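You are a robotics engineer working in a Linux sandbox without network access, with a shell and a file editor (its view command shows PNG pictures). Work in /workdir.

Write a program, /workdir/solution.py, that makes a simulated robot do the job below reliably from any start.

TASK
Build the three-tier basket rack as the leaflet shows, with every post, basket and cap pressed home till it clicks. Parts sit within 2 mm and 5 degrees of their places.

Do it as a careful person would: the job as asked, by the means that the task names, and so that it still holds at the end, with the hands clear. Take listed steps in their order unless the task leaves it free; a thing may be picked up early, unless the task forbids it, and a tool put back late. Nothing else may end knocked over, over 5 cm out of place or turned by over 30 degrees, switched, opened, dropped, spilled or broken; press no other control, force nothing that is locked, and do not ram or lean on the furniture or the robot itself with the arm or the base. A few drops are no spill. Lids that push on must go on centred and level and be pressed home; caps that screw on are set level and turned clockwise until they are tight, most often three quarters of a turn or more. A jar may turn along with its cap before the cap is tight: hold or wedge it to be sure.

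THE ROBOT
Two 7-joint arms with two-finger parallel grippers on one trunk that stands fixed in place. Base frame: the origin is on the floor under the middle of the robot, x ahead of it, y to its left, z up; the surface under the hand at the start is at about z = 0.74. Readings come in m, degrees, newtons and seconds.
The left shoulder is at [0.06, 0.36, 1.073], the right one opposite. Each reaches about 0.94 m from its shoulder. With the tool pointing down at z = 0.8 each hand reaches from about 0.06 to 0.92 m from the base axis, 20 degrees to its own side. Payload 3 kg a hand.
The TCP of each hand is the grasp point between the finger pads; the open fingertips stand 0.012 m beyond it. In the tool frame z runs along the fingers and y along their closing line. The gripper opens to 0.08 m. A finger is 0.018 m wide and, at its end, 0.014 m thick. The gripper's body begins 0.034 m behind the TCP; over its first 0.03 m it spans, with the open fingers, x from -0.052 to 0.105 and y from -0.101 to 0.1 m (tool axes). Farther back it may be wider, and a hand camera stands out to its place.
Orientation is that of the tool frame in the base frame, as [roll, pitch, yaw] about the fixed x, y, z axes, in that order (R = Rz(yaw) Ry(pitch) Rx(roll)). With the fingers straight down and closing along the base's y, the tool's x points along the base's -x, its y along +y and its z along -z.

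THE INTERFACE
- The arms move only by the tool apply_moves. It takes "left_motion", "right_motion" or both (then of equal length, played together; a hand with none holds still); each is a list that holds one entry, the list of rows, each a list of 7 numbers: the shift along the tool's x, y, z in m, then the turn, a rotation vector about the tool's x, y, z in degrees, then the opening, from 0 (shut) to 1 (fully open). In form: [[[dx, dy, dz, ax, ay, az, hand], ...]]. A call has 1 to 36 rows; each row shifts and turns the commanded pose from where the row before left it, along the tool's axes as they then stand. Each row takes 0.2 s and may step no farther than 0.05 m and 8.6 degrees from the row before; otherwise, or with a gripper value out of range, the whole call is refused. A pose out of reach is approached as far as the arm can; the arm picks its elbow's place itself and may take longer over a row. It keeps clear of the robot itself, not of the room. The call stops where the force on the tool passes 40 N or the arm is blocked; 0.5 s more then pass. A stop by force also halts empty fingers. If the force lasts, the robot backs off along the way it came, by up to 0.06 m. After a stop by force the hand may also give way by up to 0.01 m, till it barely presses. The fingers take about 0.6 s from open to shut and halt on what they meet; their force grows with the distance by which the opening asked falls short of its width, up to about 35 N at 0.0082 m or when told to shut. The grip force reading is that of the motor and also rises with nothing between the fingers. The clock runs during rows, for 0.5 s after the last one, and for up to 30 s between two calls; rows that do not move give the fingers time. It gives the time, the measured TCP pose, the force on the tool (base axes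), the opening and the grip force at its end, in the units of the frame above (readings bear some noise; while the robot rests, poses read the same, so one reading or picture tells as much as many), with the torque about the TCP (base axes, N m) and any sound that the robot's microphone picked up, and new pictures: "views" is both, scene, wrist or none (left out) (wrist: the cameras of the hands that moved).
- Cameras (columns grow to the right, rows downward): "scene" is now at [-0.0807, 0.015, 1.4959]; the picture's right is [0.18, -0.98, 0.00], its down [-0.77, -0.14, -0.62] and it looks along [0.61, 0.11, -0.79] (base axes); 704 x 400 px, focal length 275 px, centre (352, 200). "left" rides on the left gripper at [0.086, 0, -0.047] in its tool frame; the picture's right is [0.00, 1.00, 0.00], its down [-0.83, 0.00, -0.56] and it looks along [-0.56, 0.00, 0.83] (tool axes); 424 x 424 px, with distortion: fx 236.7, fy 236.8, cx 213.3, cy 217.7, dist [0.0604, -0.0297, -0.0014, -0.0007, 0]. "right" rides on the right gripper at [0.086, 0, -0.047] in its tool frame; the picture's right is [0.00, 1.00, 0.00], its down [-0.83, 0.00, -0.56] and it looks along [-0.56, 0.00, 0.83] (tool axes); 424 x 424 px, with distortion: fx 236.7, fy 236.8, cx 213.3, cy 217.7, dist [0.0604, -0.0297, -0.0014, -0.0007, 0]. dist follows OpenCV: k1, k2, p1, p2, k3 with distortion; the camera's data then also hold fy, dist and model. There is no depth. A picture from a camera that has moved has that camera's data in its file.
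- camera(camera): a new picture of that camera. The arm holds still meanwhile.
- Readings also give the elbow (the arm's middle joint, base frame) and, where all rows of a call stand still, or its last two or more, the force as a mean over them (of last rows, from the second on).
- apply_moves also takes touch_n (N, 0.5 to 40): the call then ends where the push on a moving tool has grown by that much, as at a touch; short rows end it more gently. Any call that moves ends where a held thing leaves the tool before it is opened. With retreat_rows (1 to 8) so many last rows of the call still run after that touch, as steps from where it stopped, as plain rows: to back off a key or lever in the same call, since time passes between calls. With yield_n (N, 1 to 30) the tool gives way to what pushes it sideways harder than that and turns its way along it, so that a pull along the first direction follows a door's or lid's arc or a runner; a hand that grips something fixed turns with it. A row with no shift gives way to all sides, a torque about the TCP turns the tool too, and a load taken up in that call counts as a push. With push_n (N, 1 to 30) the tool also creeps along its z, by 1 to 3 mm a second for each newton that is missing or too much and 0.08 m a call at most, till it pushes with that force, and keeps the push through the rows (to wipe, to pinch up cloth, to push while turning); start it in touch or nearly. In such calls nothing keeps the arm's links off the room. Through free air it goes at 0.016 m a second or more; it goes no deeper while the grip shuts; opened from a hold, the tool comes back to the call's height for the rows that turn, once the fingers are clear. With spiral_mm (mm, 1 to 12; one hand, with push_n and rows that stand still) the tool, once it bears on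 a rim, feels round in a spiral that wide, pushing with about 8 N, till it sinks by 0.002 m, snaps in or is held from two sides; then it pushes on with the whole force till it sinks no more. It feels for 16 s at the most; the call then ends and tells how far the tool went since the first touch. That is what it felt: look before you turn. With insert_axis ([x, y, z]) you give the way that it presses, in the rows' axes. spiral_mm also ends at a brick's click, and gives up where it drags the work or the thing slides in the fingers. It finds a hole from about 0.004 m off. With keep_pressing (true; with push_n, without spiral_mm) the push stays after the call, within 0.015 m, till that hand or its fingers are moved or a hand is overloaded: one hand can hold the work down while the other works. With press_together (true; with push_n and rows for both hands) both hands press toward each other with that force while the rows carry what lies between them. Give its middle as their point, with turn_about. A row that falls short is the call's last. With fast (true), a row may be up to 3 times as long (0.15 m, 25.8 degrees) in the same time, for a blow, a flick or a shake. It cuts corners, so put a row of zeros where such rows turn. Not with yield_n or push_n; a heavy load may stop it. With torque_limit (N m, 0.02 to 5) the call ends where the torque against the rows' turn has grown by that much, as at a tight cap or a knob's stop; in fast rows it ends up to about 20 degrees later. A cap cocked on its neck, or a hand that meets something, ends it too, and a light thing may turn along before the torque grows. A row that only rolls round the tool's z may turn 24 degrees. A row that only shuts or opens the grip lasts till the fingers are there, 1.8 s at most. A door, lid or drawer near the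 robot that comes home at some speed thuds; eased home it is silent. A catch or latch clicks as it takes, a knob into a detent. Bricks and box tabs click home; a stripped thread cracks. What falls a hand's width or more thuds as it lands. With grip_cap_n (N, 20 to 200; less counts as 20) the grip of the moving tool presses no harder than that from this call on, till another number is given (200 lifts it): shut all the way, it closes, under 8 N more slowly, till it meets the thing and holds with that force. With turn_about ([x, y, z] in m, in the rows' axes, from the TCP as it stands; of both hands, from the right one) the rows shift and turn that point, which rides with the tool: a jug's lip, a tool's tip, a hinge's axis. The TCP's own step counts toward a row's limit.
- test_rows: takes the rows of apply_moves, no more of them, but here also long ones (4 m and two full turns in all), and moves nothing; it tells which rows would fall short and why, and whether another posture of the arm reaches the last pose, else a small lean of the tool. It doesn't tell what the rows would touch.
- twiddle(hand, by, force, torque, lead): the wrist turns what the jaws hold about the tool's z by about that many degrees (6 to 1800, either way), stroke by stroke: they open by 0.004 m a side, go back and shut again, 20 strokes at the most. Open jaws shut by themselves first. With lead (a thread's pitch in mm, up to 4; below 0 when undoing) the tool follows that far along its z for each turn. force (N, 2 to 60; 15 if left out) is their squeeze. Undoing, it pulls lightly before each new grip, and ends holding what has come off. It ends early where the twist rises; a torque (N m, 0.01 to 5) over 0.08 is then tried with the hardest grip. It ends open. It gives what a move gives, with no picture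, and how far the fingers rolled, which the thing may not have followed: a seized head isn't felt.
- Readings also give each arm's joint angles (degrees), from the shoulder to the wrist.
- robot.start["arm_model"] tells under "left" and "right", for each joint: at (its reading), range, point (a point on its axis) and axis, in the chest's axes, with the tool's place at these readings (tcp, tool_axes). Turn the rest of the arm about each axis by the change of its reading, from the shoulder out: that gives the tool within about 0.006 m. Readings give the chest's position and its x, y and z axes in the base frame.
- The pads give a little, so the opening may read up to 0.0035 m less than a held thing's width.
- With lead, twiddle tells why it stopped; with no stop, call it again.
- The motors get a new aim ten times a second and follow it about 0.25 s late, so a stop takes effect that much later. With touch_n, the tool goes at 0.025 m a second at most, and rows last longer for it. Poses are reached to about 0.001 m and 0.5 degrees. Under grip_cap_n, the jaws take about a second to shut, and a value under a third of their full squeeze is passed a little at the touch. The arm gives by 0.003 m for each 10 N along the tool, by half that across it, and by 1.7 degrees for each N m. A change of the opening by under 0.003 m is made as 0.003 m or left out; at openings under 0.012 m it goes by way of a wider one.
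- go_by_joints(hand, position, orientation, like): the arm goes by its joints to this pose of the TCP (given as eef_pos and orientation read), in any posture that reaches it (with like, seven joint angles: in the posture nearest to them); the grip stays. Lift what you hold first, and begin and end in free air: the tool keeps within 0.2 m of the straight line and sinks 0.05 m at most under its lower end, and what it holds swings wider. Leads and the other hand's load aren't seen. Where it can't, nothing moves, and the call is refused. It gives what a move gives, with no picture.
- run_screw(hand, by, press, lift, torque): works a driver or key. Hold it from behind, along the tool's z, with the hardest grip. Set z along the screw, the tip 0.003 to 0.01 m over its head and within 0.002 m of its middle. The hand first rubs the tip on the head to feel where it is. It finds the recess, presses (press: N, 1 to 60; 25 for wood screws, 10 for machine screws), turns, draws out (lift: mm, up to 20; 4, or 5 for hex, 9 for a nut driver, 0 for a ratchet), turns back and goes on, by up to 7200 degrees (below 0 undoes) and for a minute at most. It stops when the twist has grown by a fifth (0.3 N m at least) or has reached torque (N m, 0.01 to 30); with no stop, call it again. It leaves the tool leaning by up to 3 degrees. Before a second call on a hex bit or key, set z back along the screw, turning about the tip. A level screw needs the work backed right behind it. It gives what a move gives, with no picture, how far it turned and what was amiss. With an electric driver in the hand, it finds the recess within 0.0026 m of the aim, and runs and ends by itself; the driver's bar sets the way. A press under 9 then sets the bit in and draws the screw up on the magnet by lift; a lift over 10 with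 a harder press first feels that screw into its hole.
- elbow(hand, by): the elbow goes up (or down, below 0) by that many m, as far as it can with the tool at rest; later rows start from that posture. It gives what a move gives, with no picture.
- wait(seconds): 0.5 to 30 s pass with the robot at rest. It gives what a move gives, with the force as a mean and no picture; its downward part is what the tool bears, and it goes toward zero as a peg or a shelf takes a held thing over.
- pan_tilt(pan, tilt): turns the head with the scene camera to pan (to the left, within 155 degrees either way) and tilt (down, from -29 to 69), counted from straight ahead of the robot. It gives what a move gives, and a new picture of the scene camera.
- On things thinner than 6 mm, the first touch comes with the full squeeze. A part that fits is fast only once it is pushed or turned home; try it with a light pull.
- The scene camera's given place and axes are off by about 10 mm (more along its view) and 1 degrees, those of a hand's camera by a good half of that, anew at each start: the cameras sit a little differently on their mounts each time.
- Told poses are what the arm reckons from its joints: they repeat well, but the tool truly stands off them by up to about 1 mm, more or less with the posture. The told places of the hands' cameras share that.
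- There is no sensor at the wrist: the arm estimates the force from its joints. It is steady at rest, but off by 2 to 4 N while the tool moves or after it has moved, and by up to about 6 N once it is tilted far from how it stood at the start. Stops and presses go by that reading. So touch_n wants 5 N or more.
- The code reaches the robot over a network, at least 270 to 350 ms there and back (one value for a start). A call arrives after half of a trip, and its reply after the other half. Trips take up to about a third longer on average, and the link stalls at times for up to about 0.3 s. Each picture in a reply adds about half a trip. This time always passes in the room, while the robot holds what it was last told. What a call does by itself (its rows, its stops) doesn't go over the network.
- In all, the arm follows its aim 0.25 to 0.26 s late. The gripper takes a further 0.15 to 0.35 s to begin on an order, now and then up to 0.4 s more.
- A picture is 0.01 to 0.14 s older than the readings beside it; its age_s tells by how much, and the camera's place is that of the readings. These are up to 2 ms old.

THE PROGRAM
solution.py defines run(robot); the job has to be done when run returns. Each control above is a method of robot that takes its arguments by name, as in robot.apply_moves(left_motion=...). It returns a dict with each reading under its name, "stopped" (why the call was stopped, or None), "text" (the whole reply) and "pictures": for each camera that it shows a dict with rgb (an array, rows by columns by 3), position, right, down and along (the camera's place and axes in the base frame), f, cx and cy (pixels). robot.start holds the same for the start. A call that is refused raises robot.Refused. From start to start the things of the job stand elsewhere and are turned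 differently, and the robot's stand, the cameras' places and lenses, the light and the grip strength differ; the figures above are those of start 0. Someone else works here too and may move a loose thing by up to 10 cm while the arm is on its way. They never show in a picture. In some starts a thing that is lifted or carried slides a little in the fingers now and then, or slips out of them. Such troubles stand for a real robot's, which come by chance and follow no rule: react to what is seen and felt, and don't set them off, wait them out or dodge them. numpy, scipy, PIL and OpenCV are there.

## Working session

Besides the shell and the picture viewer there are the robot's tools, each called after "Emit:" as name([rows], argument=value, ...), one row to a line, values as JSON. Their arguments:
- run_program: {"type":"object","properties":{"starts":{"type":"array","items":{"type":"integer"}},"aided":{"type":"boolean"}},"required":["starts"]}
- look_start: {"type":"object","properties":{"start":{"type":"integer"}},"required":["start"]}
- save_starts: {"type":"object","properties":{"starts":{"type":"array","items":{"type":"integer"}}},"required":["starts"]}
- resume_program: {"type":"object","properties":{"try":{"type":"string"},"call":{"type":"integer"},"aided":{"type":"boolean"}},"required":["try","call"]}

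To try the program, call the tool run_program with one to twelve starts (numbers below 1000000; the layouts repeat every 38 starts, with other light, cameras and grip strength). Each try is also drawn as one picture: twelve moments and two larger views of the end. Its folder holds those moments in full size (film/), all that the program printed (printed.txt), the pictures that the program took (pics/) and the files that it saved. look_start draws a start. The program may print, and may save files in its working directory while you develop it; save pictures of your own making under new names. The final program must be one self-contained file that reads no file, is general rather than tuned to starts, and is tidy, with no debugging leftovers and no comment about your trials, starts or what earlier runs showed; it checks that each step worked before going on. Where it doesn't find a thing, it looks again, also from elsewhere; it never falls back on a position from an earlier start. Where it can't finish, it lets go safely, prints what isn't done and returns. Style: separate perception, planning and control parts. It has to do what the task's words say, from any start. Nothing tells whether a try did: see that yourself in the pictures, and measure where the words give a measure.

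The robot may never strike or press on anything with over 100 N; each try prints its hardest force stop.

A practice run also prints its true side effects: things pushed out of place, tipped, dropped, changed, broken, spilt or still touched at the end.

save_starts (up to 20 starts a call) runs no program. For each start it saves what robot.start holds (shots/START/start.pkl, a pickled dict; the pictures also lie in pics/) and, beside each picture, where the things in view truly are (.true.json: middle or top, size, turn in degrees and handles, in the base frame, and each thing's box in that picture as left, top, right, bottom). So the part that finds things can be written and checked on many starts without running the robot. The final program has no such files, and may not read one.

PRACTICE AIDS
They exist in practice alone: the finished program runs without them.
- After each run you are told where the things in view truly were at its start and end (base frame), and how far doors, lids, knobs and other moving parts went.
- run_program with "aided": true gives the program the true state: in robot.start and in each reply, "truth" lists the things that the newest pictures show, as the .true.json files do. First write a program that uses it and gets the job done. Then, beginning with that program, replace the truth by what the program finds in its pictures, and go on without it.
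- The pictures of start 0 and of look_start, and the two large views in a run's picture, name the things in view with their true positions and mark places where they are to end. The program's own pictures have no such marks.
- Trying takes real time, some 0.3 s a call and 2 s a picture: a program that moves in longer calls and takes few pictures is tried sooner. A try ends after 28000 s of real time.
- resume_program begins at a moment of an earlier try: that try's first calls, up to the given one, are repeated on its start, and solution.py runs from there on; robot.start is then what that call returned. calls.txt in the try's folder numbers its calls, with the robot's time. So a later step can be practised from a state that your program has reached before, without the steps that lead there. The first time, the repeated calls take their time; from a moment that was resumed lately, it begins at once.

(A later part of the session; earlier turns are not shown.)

View /tmp/m1.png

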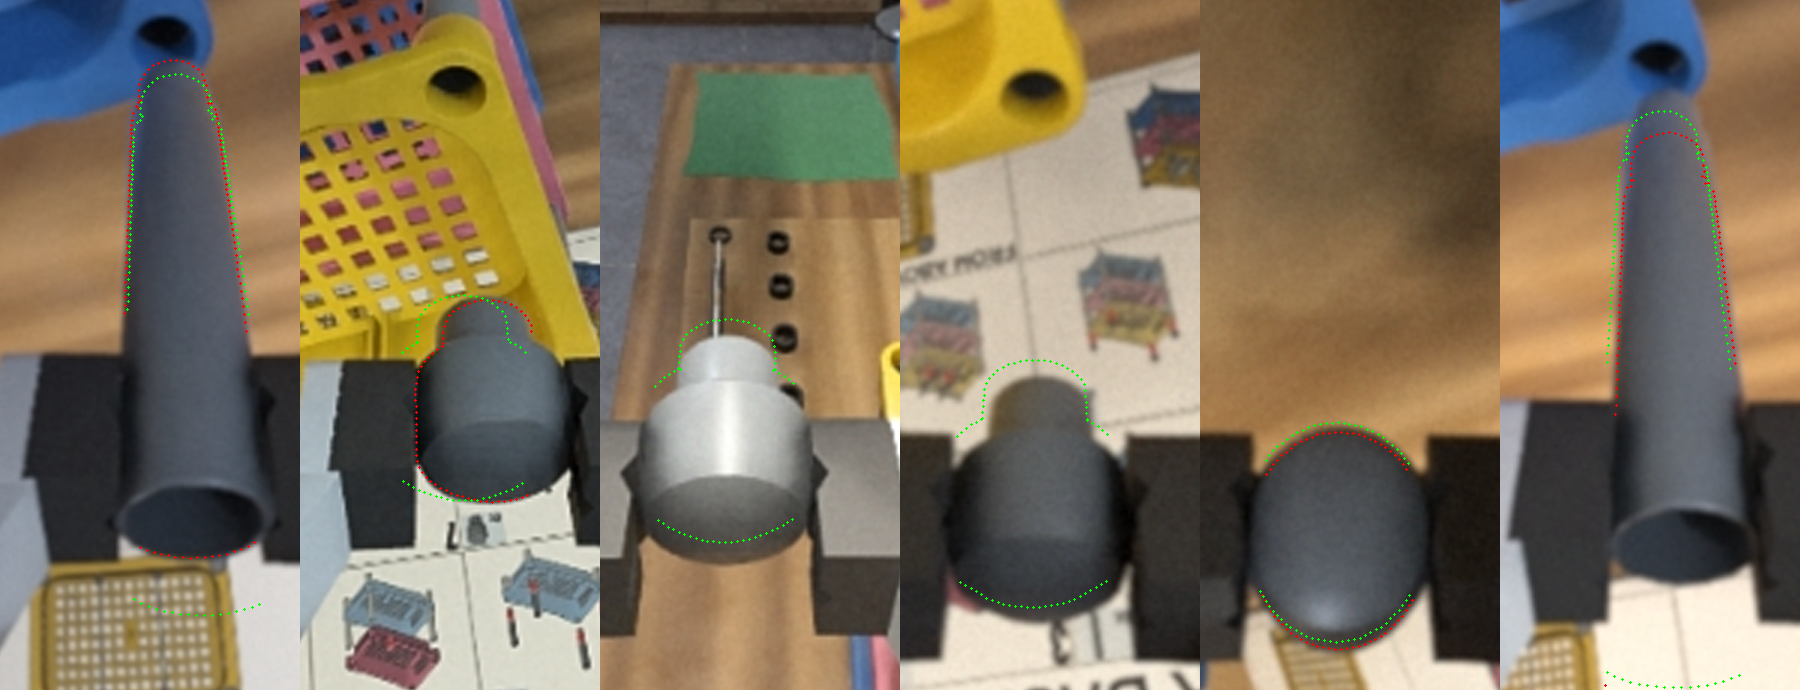

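```bash
cd /workdir/dev; wc -l src/*; cat src/00_head.py src/04_shapes.py src/05_world.py
```

```text
   152 src/00_head.py
    31 src/04_shapes.py
   121 src/05_world.py
   139 src/10_view.py
   187 src/11_basket.py
   212 src/12_parts.py
   197 src/13_survey.py
    67 src/20_reach.py
    86 src/21_room.py
   372 src/22_plans.py
   151 src/30_arm.py
   439 src/40_job.py
  2154 total
"""Builds the three-tier basket rack in the order of its leaflet.

Blue basket, four posts, pink basket, four posts, yellow basket, four caps, two dividers.
The file has four parts: geometry, perception, planning and control. Lengths are in metres,
angles in degrees unless they are rotation vectors, and poses are 4 x 4 matrices.
"""
import contextlib
import copy
import itertools
from dataclasses import dataclass, field, replace

import cv2
import numpy as np
from scipy import ndimage
from scipy.optimize import least_squares, minimize
from scipy.spatial import cKDTree
from scipy.spatial.transform import Rotation

# ======================================================================================
# Geometry: the parts, the hand, and poses
# ======================================================================================

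UP = np.array([0.0, 0.0, 1.0])
TABLE_GUESS = 0.74
BOARD_HEIGHT = 0.009

# A basket's frame lies in the middle of its perforated floor, with x along its length.
BASKET_HALF = np.array([0.116, 0.074])
HOLE_PITCH = np.array([0.013464, 0.0132])
HOLE_INDEX = np.array([(i, j) for i in np.arange(13) - 6 for j in np.arange(8) - 3.5
                       if not (i == 0 and abs(j) < 1)])
HOLES = np.column_stack([HOLE_INDEX * HOLE_PITCH, np.zeros(len(HOLE_INDEX))])
SOCKET_HEIGHT = 0.044
SOCKETS = np.array([(x * 0.1044, y * 0.0623, SOCKET_HEIGHT) for x in (1, -1) for y in (1, -1)])
RIM_HEIGHT, RIM_MIDDLE = 0.037, 0.0682
SLOT_OFFSET = 0.0337
FLOOR_HALF_THICKNESS = 0.0015
FOOT_HEIGHT = 0.010
TIER_PITCH = 0.088

# Posts and caps have their frame at the tip of the spigot, with z along their axis.
# A profile is a list of (radius, height) rings.
POST_PROFILE = np.array([(0.007, 0), (0.007, 0.012), (0.0083, 0.012), (0.0083, 0.088)])
CAP_PROFILE = np.array([(0.0069, 0), (0.0069, 0.010), (0.0107, 0.010), (0.0101, 0.021),
                        (0.007, 0.023), (0.002, 0.024)])
POST_LENGTH = 0.088
SPIGOTS = {'post': 0.012, 'cap': 0.010}

# A divider's frame lies in the middle of its lower edge, with x along that edge.
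DIVIDER_HEIGHT, DIVIDER_SHOULDER = 0.050, 0.037

# A board's frame lies under the middle of its divider, with x pointing to the row of posts.
BOARD_LOW, BOARD_HIGH = np.array([-0.035, -0.13]), np.array([0.23, 0.13])
BOARD_POSTS = np.array([(0.058, y, 0) for y in (-0.09, -0.03, 0.03, 0.09)])
BOARD_RINGS = np.array([(0.003, y, 0) for y in (-0.105, 0.105)])

SHOULDERS = {'left': np.array([0.06, 0.36, 1.073]), 'right': np.array([0.06, -0.36, 1.073])}
SIDES = {'left': 1, 'right': -1}
FULL_GAP = 0.08
FINGERTIP = 0.012
CAMERA_PLACE = np.array([0.086, 0.0, -0.047])
FINGERS_DOWN = np.diag([-1.0, 1.0, -1.0])


CLOCK = 0  #DBG
import pickle; PICTURES = itertools.count()  #DBG
def plain(x): return [plain(i) for i in x] if isinstance(x, list) else (type(x).__name__, {k: plain(v) for k, v in vars(x).items()}) if hasattr(x, '__dataclass_fields__') else x  #DBG
def dump(tag, views, **data): pickle.dump((CLOCK, tag, [(v.number, v.arm.name, v.arm.mount, v.tool, v.gap) for v in views if v], data), open('events.pkl', 'ab'))  #DBG


def log(*items):  #DBG
    open('log.txt', 'a').write(' '.join(['%5.0f' % CLOCK, *map(str, items)]) + '\n')  #DBG


def fmt(pose):  #DBG
    a = Rotation.from_matrix(pose[:3, :3]).as_euler('xyz', degrees=True)  #DBG
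    return '(%.1f %.1f %.1f | %.1f %.1f %.1f)' % (*(pose[:3, 3] * 1e3), *a)  #DBG


def frame(position=(0, 0, 0), rotvec=(0, 0, 0)):
    pose = np.eye(4)
    pose[:3, :3] = Rotation.from_rotvec(rotvec).as_matrix()
    pose[:3, 3] = position
    return pose


def level_frame(position, yaw):
    return frame(position, np.radians(yaw) * UP)


def axis_frame(position, axis):
    """The frame at position whose z is the given axis."""
    hinge = np.cross(UP, axis)
    sine = np.linalg.norm(hinge)
    return frame(position, np.arctan2(sine, axis[2]) * (hinge / sine if sine > 1e-9 else np.eye(3)[0]))


def transform(pose, points):
    return np.asarray(points, float) @ pose[:3, :3].T + pose[:3, 3]


def inverse(pose):
    return np.linalg.inv(pose)


def shifted(pose, shift):
    """The pose moved by a shift given in the base frame."""
    return frame(shift) @ pose


def at_height(pose, z):
    return shifted(pose, (z - pose[2, 3]) * UP)


def yaw_of(pose):
    return np.degrees(np.arctan2(pose[1, 0], pose[0, 0]))


def tilt_of(pose):
    return np.degrees(np.arccos(np.clip(pose[2, 2], -1, 1)))


def wrap(angle, period=360):
    return (angle + period / 2) % period - period / 2


def unit(vector):
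    return np.asarray(vector, float) / np.linalg.norm(vector, axis=-1, keepdims=True)


def difference(pose, other):
    """Distance and angle between two poses."""
    turn = Rotation.from_matrix(pose[:3, :3].T @ other[:3, :3])
    return np.linalg.norm(pose[:3, 3] - other[:3, 3]), np.degrees(turn.magnitude())


def tool_pose(position, yaw=0.0, lean=0.0, roll=0.0):
    """Fingers down, turned by yaw; a positive lean raises the side of the hand camera."""
    pose = level_frame(position, yaw)
    pose[:3, :3] = pose[:3, :3] @ FINGERS_DOWN
    return pose @ frame(rotvec=np.radians([roll, lean, 0]))


def tool_angles(pose):
    """The yaw, lean and roll that tool_pose takes to give this orientation."""
    _, _, z, w = Rotation.from_matrix(pose[:3, :3] @ FINGERS_DOWN).as_quat()
    yaw = wrap(np.degrees(2 * np.arctan2(z, w)))
    swing = Rotation.from_matrix(tool_pose((0, 0, 0), yaw)[:3, :3].T @ pose[:3, :3])
    roll, lean, _ = swing.as_rotvec(degrees=True)
    return np.array([yaw, lean, roll])


# ======================================================================================
# Geometry: shapes, and what is known about the table
# ======================================================================================

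def box(low, high):
    return np.array(list(itertools.product(*zip(low, high))), float)


def rings(profile, count=24):
    angles = np.arange(count) * 2 * np.pi / count
    return np.array([(r * np.cos(a), r * np.sin(a), z) for r, z in profile for a in angles])


def plate(*edges):
    """A thin upright plate through the given (half width, height) edges."""
    return np.array([(x * half, y, z) for half, z in edges for x in (1, -1) for y in (0.001, -0.001)])


BASKET_HULL = np.vstack([box((-0.116, -0.068, 0.026), (0.116, 0.068, SOCKET_HEIGHT)),
                         box((-0.110, -0.074, 0.026), (0.110, 0.074, SOCKET_HEIGHT)),
                         box((-0.096, -0.056, -0.001), (0.096, 0.056, 0.0))])

# The convex pieces of each part.
BODIES = {'post': [rings(POST_PROFILE[:2]), rings(POST_PROFILE[2:])],
          'cap': [rings(CAP_PROFILE[:2]), rings(CAP_PROFILE[2:])],
          'cap in ring': [rings([(0.0105, 0), (0.0105, 0.006)]), rings(CAP_PROFILE[2:])],
          'divider': [plate((0.0525, 0), (0.058, DIVIDER_SHOULDER)),
                      plate((0.022, DIVIDER_SHOULDER), (0.016, DIVIDER_HEIGHT))]}
MIDDLES = {kind: np.vstack(bodies)[:, 2].max() / 2 * UP for kind, bodies in BODIES.items()}


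def block(low, high, step=0.008):
    """Points that fill a box."""
    axes = [np.linspace(a, b, int(np.ceil((b - a) / step)) + 1) for a, b in zip(low, high)]
    return np.stack(np.meshgrid(*axes), -1).reshape(-1, 3)


def basket_points():
    points = block((*-BASKET_HALF, 0), (*BASKET_HALF, SOCKET_HEIGHT))
    x, y, z = np.abs(points).T
    points[:, 2] = np.where(x < 0.06, np.minimum(z, RIM_HEIGHT), z)
    return points[(x > 0.1) | (y > 0.06) | (z == 0)]


COLOURS = ('blue', 'pink', 'yellow')
LEAFLET = ['blue'] + 4 * ['post'] + ['pink'] + 4 * ['post'] + ['yellow'] + 4 * ['cap'] + 2 * ['divider']
POINTS = {'post': rings([(0.0083, z) for z in np.linspace(0, POST_LENGTH, 12)], 6),
          'cap': rings(CAP_PROFILE, 8),
          'divider': block((-0.058, 0, 0), (0.058, 0, DIVIDER_HEIGHT)),
          **dict.fromkeys(COLOURS, basket_points())}
HOLDER_POINTS = np.vstack([rings([(0.011, 0.004), (0.011, 0.011)], 8) + post for post in BOARD_POSTS]
                          + [rings([(0.0105, 0.006)], 8) + ring for ring in BOARD_RINGS]
                          + [block((-0.005, -0.056, 0.004), (0.005, 0.056, 0.011))])


def name_of(kind):
    return kind + ' basket' if kind in COLOURS else kind


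@dataclass(eq=False)
class Part:
    """A post, cap or divider, or a basket, whose kind is its colour."""
    kind: str
    pose: np.ndarray
    inspected: bool = False                             # whether it was seen from close by

    @property
    def middle(self):
        return transform(self.pose, MIDDLES.get(self.kind, 0.02 * UP))

    def points(self):
        return transform(self.pose, POINTS[self.kind])

    def bodies(self):
        return [transform(self.pose, body) for body in BODIES.get(self.kind, [BASKET_HULL])]


@dataclass
class World:
    """What is known about the table."""
    table: float = TABLE_GUESS
    front_edge: float = 0.0
    bare: np.ndarray = None                             # map of where bare wood was seen
    scenery: np.ndarray = None                          # points of things that are not ours
    boards: list = field(default_factory=list)
    loose: list = field(default_factory=list)
    doubted: list = field(default_factory=list)         # finds that a closer look did not bear out
    site: np.ndarray = None                             # where the rack is to be built
    rack: np.ndarray = None                             # pose of the rack's top basket
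    tiers: int = 0
    unpressed: bool = False                             # that basket has not clicked yet
    filled: list = field(default_factory=list)          # that basket's sockets with a post or cap
    slotted: list = field(default_factory=list)         # its slots with a divider

    @property
    def middle(self):
        """The point midway between the places of the two dividers."""
        return np.mean([board[:3, 3] for board in self.boards], 0)

    def left_to_do(self):
        """The kinds of the parts that are not home yet, in the leaflet's order."""
        done = max(0, 5 * self.tiers - 4) + len(self.filled) + len(self.slotted) - self.unpressed
        return LEAFLET[done:]

    def next_kind(self):
        return next(iter(self.left_to_do()), None)

    def next_tier(self):
        return shifted(self.rack, TIER_PITCH * UP) if self.tiers else self.site

    def add_tier(self, pose):
        height = self.table + FOOT_HEIGHT + self.tiers * TIER_PITCH
        self.rack = level_frame((*pose[:2, 3], height), yaw_of(pose))
        self.tiers, self.filled = self.tiers + 1, []

    def parts(self, kind):
        return [part for part in self.loose if part.kind == kind]

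    def board_depth(self, points):
        """How far inside a board's outline the points are; negative outside."""
        local = [transform(inverse(board), points)[..., :2] for board in self.boards]
        return np.max([np.minimum(xy - BOARD_LOW, BOARD_HIGH - xy).min(-1) for xy in local], 0)

    def ground(self, points, margin=0.0):
        return self.table + BOARD_HEIGHT * (self.board_depth(points) > -margin)

    def seat(self, kind, place):
        """The pose of a part that is home in a socket or slot of the top basket."""
        if kind == 'divider':
            return self.rack @ level_frame((place * SLOT_OFFSET, 0, FLOOR_HALF_THICKNESS), 90)
        return self.rack @ frame(SOCKETS[place] - SPIGOTS[kind] * UP)

    def open_places(self, kind):
        if kind == 'divider':
            return [slot for slot in (1, -1) if slot not in self.slotted]
        return [socket for socket in range(4) if socket not in self.filled]

    def rack_parts(self):
        parts = []
        for tier in range(self.tiers):
            below = (tier + 1 - self.tiers) * TIER_PITCH * UP
            parts.append(Part(COLOURS[tier], shifted(self.rack, below)))
            kind = 'cap' if tier == 2 else 'post'
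            sockets = self.filled if tier + 1 == self.tiers else range(4)
            parts += [Part(kind, shifted(self.seat(kind, socket), below)) for socket in sockets]
        return parts + [Part('divider', self.seat('divider', slot)) for slot in self.slotted]

    def obstacles(self, without=()):
        return np.vstack([part.points() for part in self.loose + self.rack_parts() if part not in without]
                         + [transform(board, HOLDER_POINTS) for board in self.boards] + [self.scenery])
```

```bash
cd /workdir/dev; cat src/40_job.py
```

```text
# ======================================================================================
# Control: the job
# ======================================================================================

TOUCH, PRESS = 6, 24            # newtons
MOST_STEPS, MOST_TROUBLES = 110, 14
MOST_TROUBLES = 4  #DBG


class Builder:
    """Does the leaflet's steps in turn, and picks up from where things are after a trouble."""

    def __init__(self, robot):
        self.world = World()
        self.arms = {name: Arm(robot, name) for name in SIDES}
        self.first_views = [View(robot.start['pictures'][name], arm) for name, arm in self.arms.items()
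                            if name in robot.start['pictures']]
        self.calibrated = set()
        self.surveys = 0
        self.surveyed = False

    def build(self):
        troubles = 0
        for _ in range(MOST_STEPS):
            if not self.world.next_kind() or troubles >= MOST_TROUBLES:
                break
            try:
                self.next_step()
            except Trouble as trouble:
                print(f'Trying again: {trouble}.')
                log('TROUBLE')  #DBG
                troubles += 1
                self.surveyed = self.surveyed and not isinstance(trouble, Missing)
                self.get_clear()

    def next_step(self):
        dump('state', [], world=plain(self.world), surveyed=self.surveyed, arms={n: (a.mount, plain(a.load), a.held_gap, a.aim, a.opening) for n, a in self.arms.items()})  #DBG
        kind = self.world.next_kind()
        arm = next((arm for arm in self.arms.values() if arm.load), None)
        if arm:
            self.fit(arm) if arm.load.kind == kind and self.surveyed else self.put_aside(arm)
        elif not self.surveyed:
            self.survey()
        elif self.world.unpressed:
            self.press_basket()
        else:
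            self.fetch(kind)

    # ---- Getting about ------------------------------------------------------------------

    def travel(self, arm, goal, pivot=(0, 0, 0)):
        for other in self.arms.values():
            if other is not arm:
                self.park(other)
        self.go(arm, goal, pivot)

    def go(self, arm, goal, pivot=(0, 0, 0)):
        arm.move(*plan_route(self.world, arm.name, arm.aim, goal, arm.opening, arm.load, pivot), pivot=pivot)

    def park(self, arm):
        place = parking_pose(self.world, arm.name)
        if difference(arm.aim, place)[0] > 0.02:
            self.go(arm, place)
            arm.untwist()

    def get_clear(self):
        """Raises the hands off whatever they were at."""
        for arm in self.arms.values():
            with contextlib.suppress(Trouble):
                height = min(0.08, self.world.table + 0.36 - arm.aim[2, 3])
                if height > 0.01:
                    arm.move(within_reach(arm.name, shifted(arm.aim, height * UP)), step=0.02)

    def view_from(self, arm, pose, opening=0.06):
        if not arm.load:
            arm.opening = opening
        self.travel(arm, within_reach(arm.name, pose))
        return arm.look()

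    # ---- Looking ------------------------------------------------------------------------

    def survey(self):
        """Looks over the whole table from above; at first, also calibrates the cameras."""
        world, views, self.first_views = self.world, self.first_views, []
        self.surveys += 1
        if not world.boards:
            views += [self.view_from(arm, opening_view(world, arm.name, self.surveys), FULL_GAP)
                      for arm in self.arms.values()]
        area = work_area(world, views)
        if area is None:
            raise Missing('the baskets were not found')
        for arm in self.arms.values():
            views += [self.view_from(arm, pose, FULL_GAP) for pose in survey_views(world, arm.name, area, self.surveys)]
            if arm.name not in self.calibrated:
                self.calibrate(arm, rough_basket(views, 'blue', world.table))
        for view in views:
            view.update()
        read_table(views, world)
        log('survey', {k: len(world.parts(k)) for k in POINTS}, 'table', round(world.table, 4), 'edge', world.front_edge)  #DBG
        dump('survey', views, world=plain(world))  #DBG
        if not world.boards:
            raise Missing('the boards with the parts were not found')
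        self.surveyed = True

    def calibrate(self, arm, guess):
        """Finds how the hand camera really sits, from views of the blue basket's floor."""
        if guess is None:
            raise Missing('the blue basket was not found')
        sightings = []
        for pose in calibration_views(arm.name, guess):
            arm.opening = FULL_GAP
            arm.move(pose) if sightings else self.travel(arm, pose)
            sighting = search_basket(arm.look(), 'blue', guess)
            if sighting:
                sightings.append(sighting)
                guess = level_frame((*sighting.pose[:2, 3], guess[2, 3]), yaw_of(sighting.pose))
        if len(sightings) < 4:
            raise Missing('the blue basket was not seen well enough')
        mount, pose, miss = solve_mount(sightings, self.world.table + FOOT_HEIGHT, 0.003 if self.calibrated else 0.01)
        log('calibrated', arm.name, len(sightings), round(miss, 2), mount.round(4), fmt(pose))  #DBG
        if miss > 1.5:
            raise Missing('the blue basket moved while it was looked at')
        share = 0.5 if self.calibrated else 1.0
        self.world.table += share * (pose[2, 3] - FOOT_HEIGHT - self.world.table)
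        arm.mount = mount
        self.calibrated.add(arm.name)

    def locate(self, part, views):
        """Renews a loose part's pose from views taken close to it."""
        pose = sight_loose(self.world, part, views)
        dump('locate', views, part=plain(part), result=pose)  #DBG
        log('   locate', part.kind, fmt(part.pose), '->', pose is not None and fmt(pose))  #DBG
        if pose is None:
            self.world.doubted.append(part)
            raise Missing(f'the {name_of(part.kind)} is not where it was')
        part.pose, part.inspected = pose, True

    def inspect(self, part):
        """Looks at a part from where its pose shows best."""
        plan = plan_inspection(self.world, part)
        if plan is None:
            self.world.doubted.append(part)
            raise Missing(f'the {name_of(part.kind)} cannot be looked at')
        name, poses = plan
        self.locate(part, [self.view_from(self.arms[name], pose) for pose in poses])

    def locate_rack(self, view):
        """Renews the rack's pose. True if the rack had stayed about where it was."""
        before = self.world.rack
        sighting = search_basket(view, COLOURS[self.world.tiers - 1], before, level=True)
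        dump('rack', [view], before=before, tiers=self.world.tiers, result=sighting and sighting.pose)  #DBG
        if sighting is None:
            raise Trouble('the rack was not seen')
        self.world.rack = sighting.pose
        log('   rack', len(sighting.holes), fmt(sighting.pose))  #DBG
        distance, angle = difference(before, sighting.pose)
        return distance < 0.015 and angle < 8

    def locate_load(self, arm, view):
        pose = sight_load(view, arm.load)
        dump('load', [view], part=plain(arm.load), result=pose)  #DBG
        if pose is None:
            log('   load not seen')  #DBG
        else:
            arm.load.pose = pose

    # ---- Picking up and putting down ----------------------------------------------------

    def fetch(self, kind):
        """Gets the next part into a hand, or first moves a cap that is in the rack's way."""
        world = self.world
        if kind == 'blue':
            world.site = plan_rack_place(world)
            log('site', fmt(world.site), 'caps in the way', len(caps_in_the_way(world)))  #DBG
        for cap in caps_in_the_way(world) if world.tiers < 3 else ():
            if not cap.inspected:
                return self.inspect(cap)
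            if plan_grasp(world, cap):
                return self.put_aside(self.pick_up(cap)[0])
        part = choose_part(world, kind)
        if part is None:
            world.doubted.clear()
            raise Missing(f'no {name_of(kind)} was found')
        arm, purpose = self.pick_up(part)
        if purpose != 'fit':
            self.put_aside(arm)

    def pick_up(self, part):
        """Takes a part. Returns the arm that holds it, and whether it is held ready to fit."""
        world = self.world
        log('pick', part.kind, fmt(part.pose))  #DBG
        if needs_inspection(part):
            self.inspect(part)
        for _ in range(4):
            planned = plan_grasp(world, part)
            if planned is None:
                world.doubted.append(part)
                raise Missing(f'the {name_of(part.kind)} cannot be grasped')
            arm = self.arms[planned.arm]
            log('   grasp', planned.arm, planned.purpose, round(planned.cost, 2), tool_angles(planned.tool).round(), round(reach_margin(planned.arm, planned.tool), 3))  #DBG
            self.locate(part, [self.view_from(arm, planned.tool @ frame((0, 0, -HOVER)), planned.opening)])
            grasp = follow_grasp(world, part, planned)
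            if grasp and self.reach_for(arm, part, grasp):
                break
        else:
            raise Missing(f'the {name_of(part.kind)} does not stay in place')
        if not arm.grip(part, grasp.width):
            arm.set_opening(grasp.opening)
            raise Missing(f'the fingers missed the {name_of(part.kind)}')
        world.loose.remove(part)
        if part.kind in SPIGOTS:
            arm.load.pose = between_the_pads(arm.load)
        arm.rise(0.025, step=0.01)
        if grasp.purpose == 'hand over':
            arm = self.hand_over(arm)
        return arm, grasp.purpose

    def reach_for(self, arm, part, grasp):
        """Puts the open fingers round a part. False, with the hand drawn back, if that failed."""
        before = part.pose
        arm.move(grasp.tool @ frame((0, 0, -0.036)))
        if arm.feel(grasp.tool, 8, step=0.004):
            log('   touched at', fmt(inverse(grasp.tool) @ arm.pose))  #DBG
        arrived = difference(arm.pose, grasp.tool)[0] < 0.004
        if arrived and part.kind in COLOURS:
            self.locate(part, [arm.look()])
            distance, angle = difference(before, part.pose)
            arrived = distance < 0.006 and angle < 4
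        if not arrived:
            arm.move(grasp.tool @ frame((0, 0, -HOVER)))
        return arrived

    def hand_over(self, giver):
        """Turns a part round by passing it to the other hand."""
        taker = next(arm for arm in self.arms.values() if arm is not giver)
        kind = giver.load.kind
        log('hand over')  #DBG
        offer, take = plan_hand_over(self.world, giver.name, giver.load)
        self.travel(giver, offer)
        self.locate_load(giver, giver.look())
        offer, take = plan_hand_over(self.world, giver.name, giver.load)
        giver.move(offer)
        taker.opening = 0.04
        self.go(taker, take @ frame((0, 0, -0.12)))
        taker.move(take @ frame((0, 0, -0.035)))
        taker.look()  #DBG
        taker.feel(take, 8, step=0.004)
        held = taker.grip(Part(kind, giver.pose @ giver.load.pose), WIDTHS[kind])
        if held:
            taker.load.pose = between_the_pads(taker.load)
            giver.release()
        else:
            taker.set_opening(0.04)
        for arm in (giver, taker) if held else (taker,):
            arm.move(arm.aim @ frame((0, 0, -0.12)))
        if not held:
            raise Trouble(f'the other hand missed the {name_of(kind)}')
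        return taker

    def put_aside(self, arm):
        """Stands the held part on a clear spot; a basket or divider goes back where it was."""
        if arm.load.kind in SPIGOTS:
            self.locate_load(arm, arm.look())
        tool = plan_setting_down(self.world, arm.name, arm.load) if arm.load.kind in SPIGOTS else arm.taken_at
        if tool is None:
            raise Trouble(f'there is no room to put the {name_of(arm.load.kind)} down')
        log('put aside', arm.name, fmt(tool @ arm.load.pose), tool_angles(tool).round())  #DBG
        self.world.loose.append(self.set_down(arm, tool))

    def set_down(self, arm, tool):
        self.travel(arm, shifted(tool, 0.012 * UP))
        arm.push_down(0.018, TOUCH)
        log('   down at', fmt(inverse(tool) @ arm.pose))  #DBG
        if arm.pose[2, 3] > tool[2, 3] + 0.007 and tool is not arm.taken_at:
            raise Missing(f'something lies where the {name_of(arm.load.kind)} was to stand')
        part = arm.release()
        arm.move(arm.aim @ frame((0, 0, -0.04)), step=0.02)
        return part

    # ---- Fitting ------------------------------------------------------------------------

    def fit(self, arm):
        kind = arm.load.kind
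        log('fit', kind, arm.name)  #DBG
        if kind == 'blue':
            self.lay_base(arm)
        elif kind in COLOURS:
            self.stack_basket(arm)
        elif kind == 'divider':
            self.slot_divider(arm)
        else:
            self.plug_in(arm)

    def lay_base(self, arm):
        world = self.world
        self.locate_load(arm, arm.look())
        basket = self.set_down(arm, basket_placing(arm.name, arm.load.pose, world.site)[0])
        world.add_tier(basket.pose)
        arm.rise(0.04)
        self.locate_rack(arm.look())

    def hover_over(self, arm, place, height):
        """Brings the held part over its place, and measures both in one picture."""
        for _ in range(3):
            cost, home = plan_fitting(self.world, arm.name, arm.load.kind, arm.load.pose, place)
            if not np.isfinite(cost):
                break
            view = self.view_from(arm, shifted(home, height * UP))
            self.locate_load(arm, view)
            if self.locate_rack(view.past(arm.load)):
                return refit(self.world, arm.load, place, home)
        raise Trouble(f'the place of the {name_of(arm.load.kind)} is out of reach')

    def seek_seat(self, arm, home, start, seated):
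        """Lowers the held part from the height `start` over its home. True if it got below `seated`."""
        arm.approach(shifted(home, start * UP))
        for radius in (0.0018, 0.0028, None):
            arm.feel(at_height(arm.aim, home[2, 3] - 0.004), TOUCH, step=0.002)
            log('   poke', fmt(inverse(home @ arm.load.pose) @ arm.pose @ arm.load.pose), arm.force)  #DBG
            if arm.pose[2, 3] < home[2, 3] + seated:
                return True
            if radius:
                arm.circle(radius)
        return False

    def plug_in(self, arm):
        """Puts the held post or cap into a socket and presses it home."""
        world, kind = self.world, arm.load.kind
        cost, socket = best_place(world, arm.name, kind, arm.load.pose)
        if not np.isfinite(cost):
            return self.put_aside(arm)
        for _ in range(3):
            home = self.hover_over(arm, socket, 0.04 if kind == 'post' else 0.085)
            clicks = arm.clicks
            if self.seek_seat(arm, home, SPIGOTS[kind] + 0.004, SPIGOTS[kind] - 0.004):
                break
            arm.rise(0.02)
        else:
            self.put_aside(arm)
            raise Trouble(f'the {kind} does not enter its socket')
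        for force in (PRESS - 4, PRESS + 6):
            if arm.clicks == clicks:
                arm.push_down(0.03, force, step=0.002)
                log('   press', force, fmt(inverse(home @ arm.load.pose) @ arm.pose @ arm.load.pose), arm.gap)  #DBG
        if arm.clicks == clicks:
            arm.rise(0.03)
            raise Trouble(f'the {kind} did not click')
        arm.release()
        world.filled.append(socket)
        arm.rise(0.04)

    def stack_basket(self, arm):
        """Sets the held basket onto the four posts."""
        world = self.world
        for _ in range(4):
            home = self.hover_with_basket(arm)
            if self.seek_seat(arm, home, 0.0145, 0.0065):
                break
            arm.move(at_height(arm.aim, home[2, 3] + PEEK_HEIGHT))
        else:
            raise Trouble(f'the {name_of(arm.load.kind)} does not go onto the posts')
        world.add_tier(arm.release().pose)
        world.unpressed = True
        arm.rise(0.05)

    def hover_with_basket(self, arm):
        """Measures the held basket and the one below in one picture; gives the tool's pose at home."""
        world = self.world
        for _ in range(3):
            home, _ = basket_placing(arm.name, arm.load.pose, world.next_tier())
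            view = self.view_from(arm, peeking_pose(home, arm.load))
            self.locate_load(arm, view)
            log('   held', fmt(arm.load.pose))  #DBG
            if self.locate_rack(view.past(arm.load)):
                home, _ = basket_placing(arm.name, arm.load.pose, world.next_tier())
                arm.move(shifted(home, PEEK_HEIGHT * UP))
                return home
        raise Trouble('the rack does not stay in place')

    def press_basket(self):
        """Presses the top basket home in the middle of its floor, with shut fingers."""
        world = self.world
        name, tool = plan_pressing(world, [arm.name for arm in sorted(self.arms.values(), key=lambda arm: abs(arm.aim[1, 3]))])
        arm = self.arms[name]
        if not self.locate_rack(self.view_from(arm, shifted(tool, 0.11 * UP), 0.0)):
            return
        clicks = arm.clicks
        arm.move(shifted(plan_pressing(world, [name])[1], 0.012 * UP))
        for force in (PRESS, PRESS + 8):
            if arm.clicks == clicks:
                arm.push_down(0.045, force, step=0.002)
                log('   press basket', force, fmt(arm.pose))  #DBG
        arm.rise(0.1, step=0.04)
        if arm.clicks == clicks:
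            raise Trouble(f'the {name_of(COLOURS[world.tiers - 1])} did not click')
        world.unpressed = False

    def slot_divider(self, arm):
        """Slides the held divider down its slots."""
        world = self.world
        cost, slot = best_place(world, arm.name, 'divider', arm.load.pose)
        if not np.isfinite(cost):
            return self.put_aside(arm)
        for _ in range(3):
            home = self.hover_over(arm, slot, 0.075)
            if self.seek_seat(arm, home, 0.042, 0.003):
                view = arm.look()
                self.locate_load(arm, view)
                self.locate_rack(view.past(arm.load))
                log('   in slot', fmt(inverse(world.seat('divider', slot)) @ arm.pose @ arm.load.pose))  #DBG
                if off_slot(world, slot, arm.pose @ arm.load.pose) < 0.0022:
                    break
            arm.move(at_height(arm.aim, home[2, 3] + 0.06), step=0.02)
        else:
            raise Trouble('the divider does not go into its slots')
        arm.release()
        world.slotted.append(slot)
        arm.rise(0.06)

    def finish(self):
        """Lets go of anything that is still held, and takes the hands away."""
        for arm in self.arms.values():
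            with contextlib.suppress(Trouble):
                if arm.load:
                    self.put_aside(arm)
            with contextlib.suppress(Trouble):
                self.park(arm)


def run(robot):
    builder = Builder(robot)
    global BUILDER; BUILDER = builder  #DBG
    try:
        builder.build()
    except robot.Refused as refusal:
        print(f'The robot refused a call: {refusal}')
    builder.finish()
    left_to_do = builder.world.left_to_do()
    print('Not done: ' + ', '.join(left_to_do) + '.' if left_to_do else 'The rack is built.')
```

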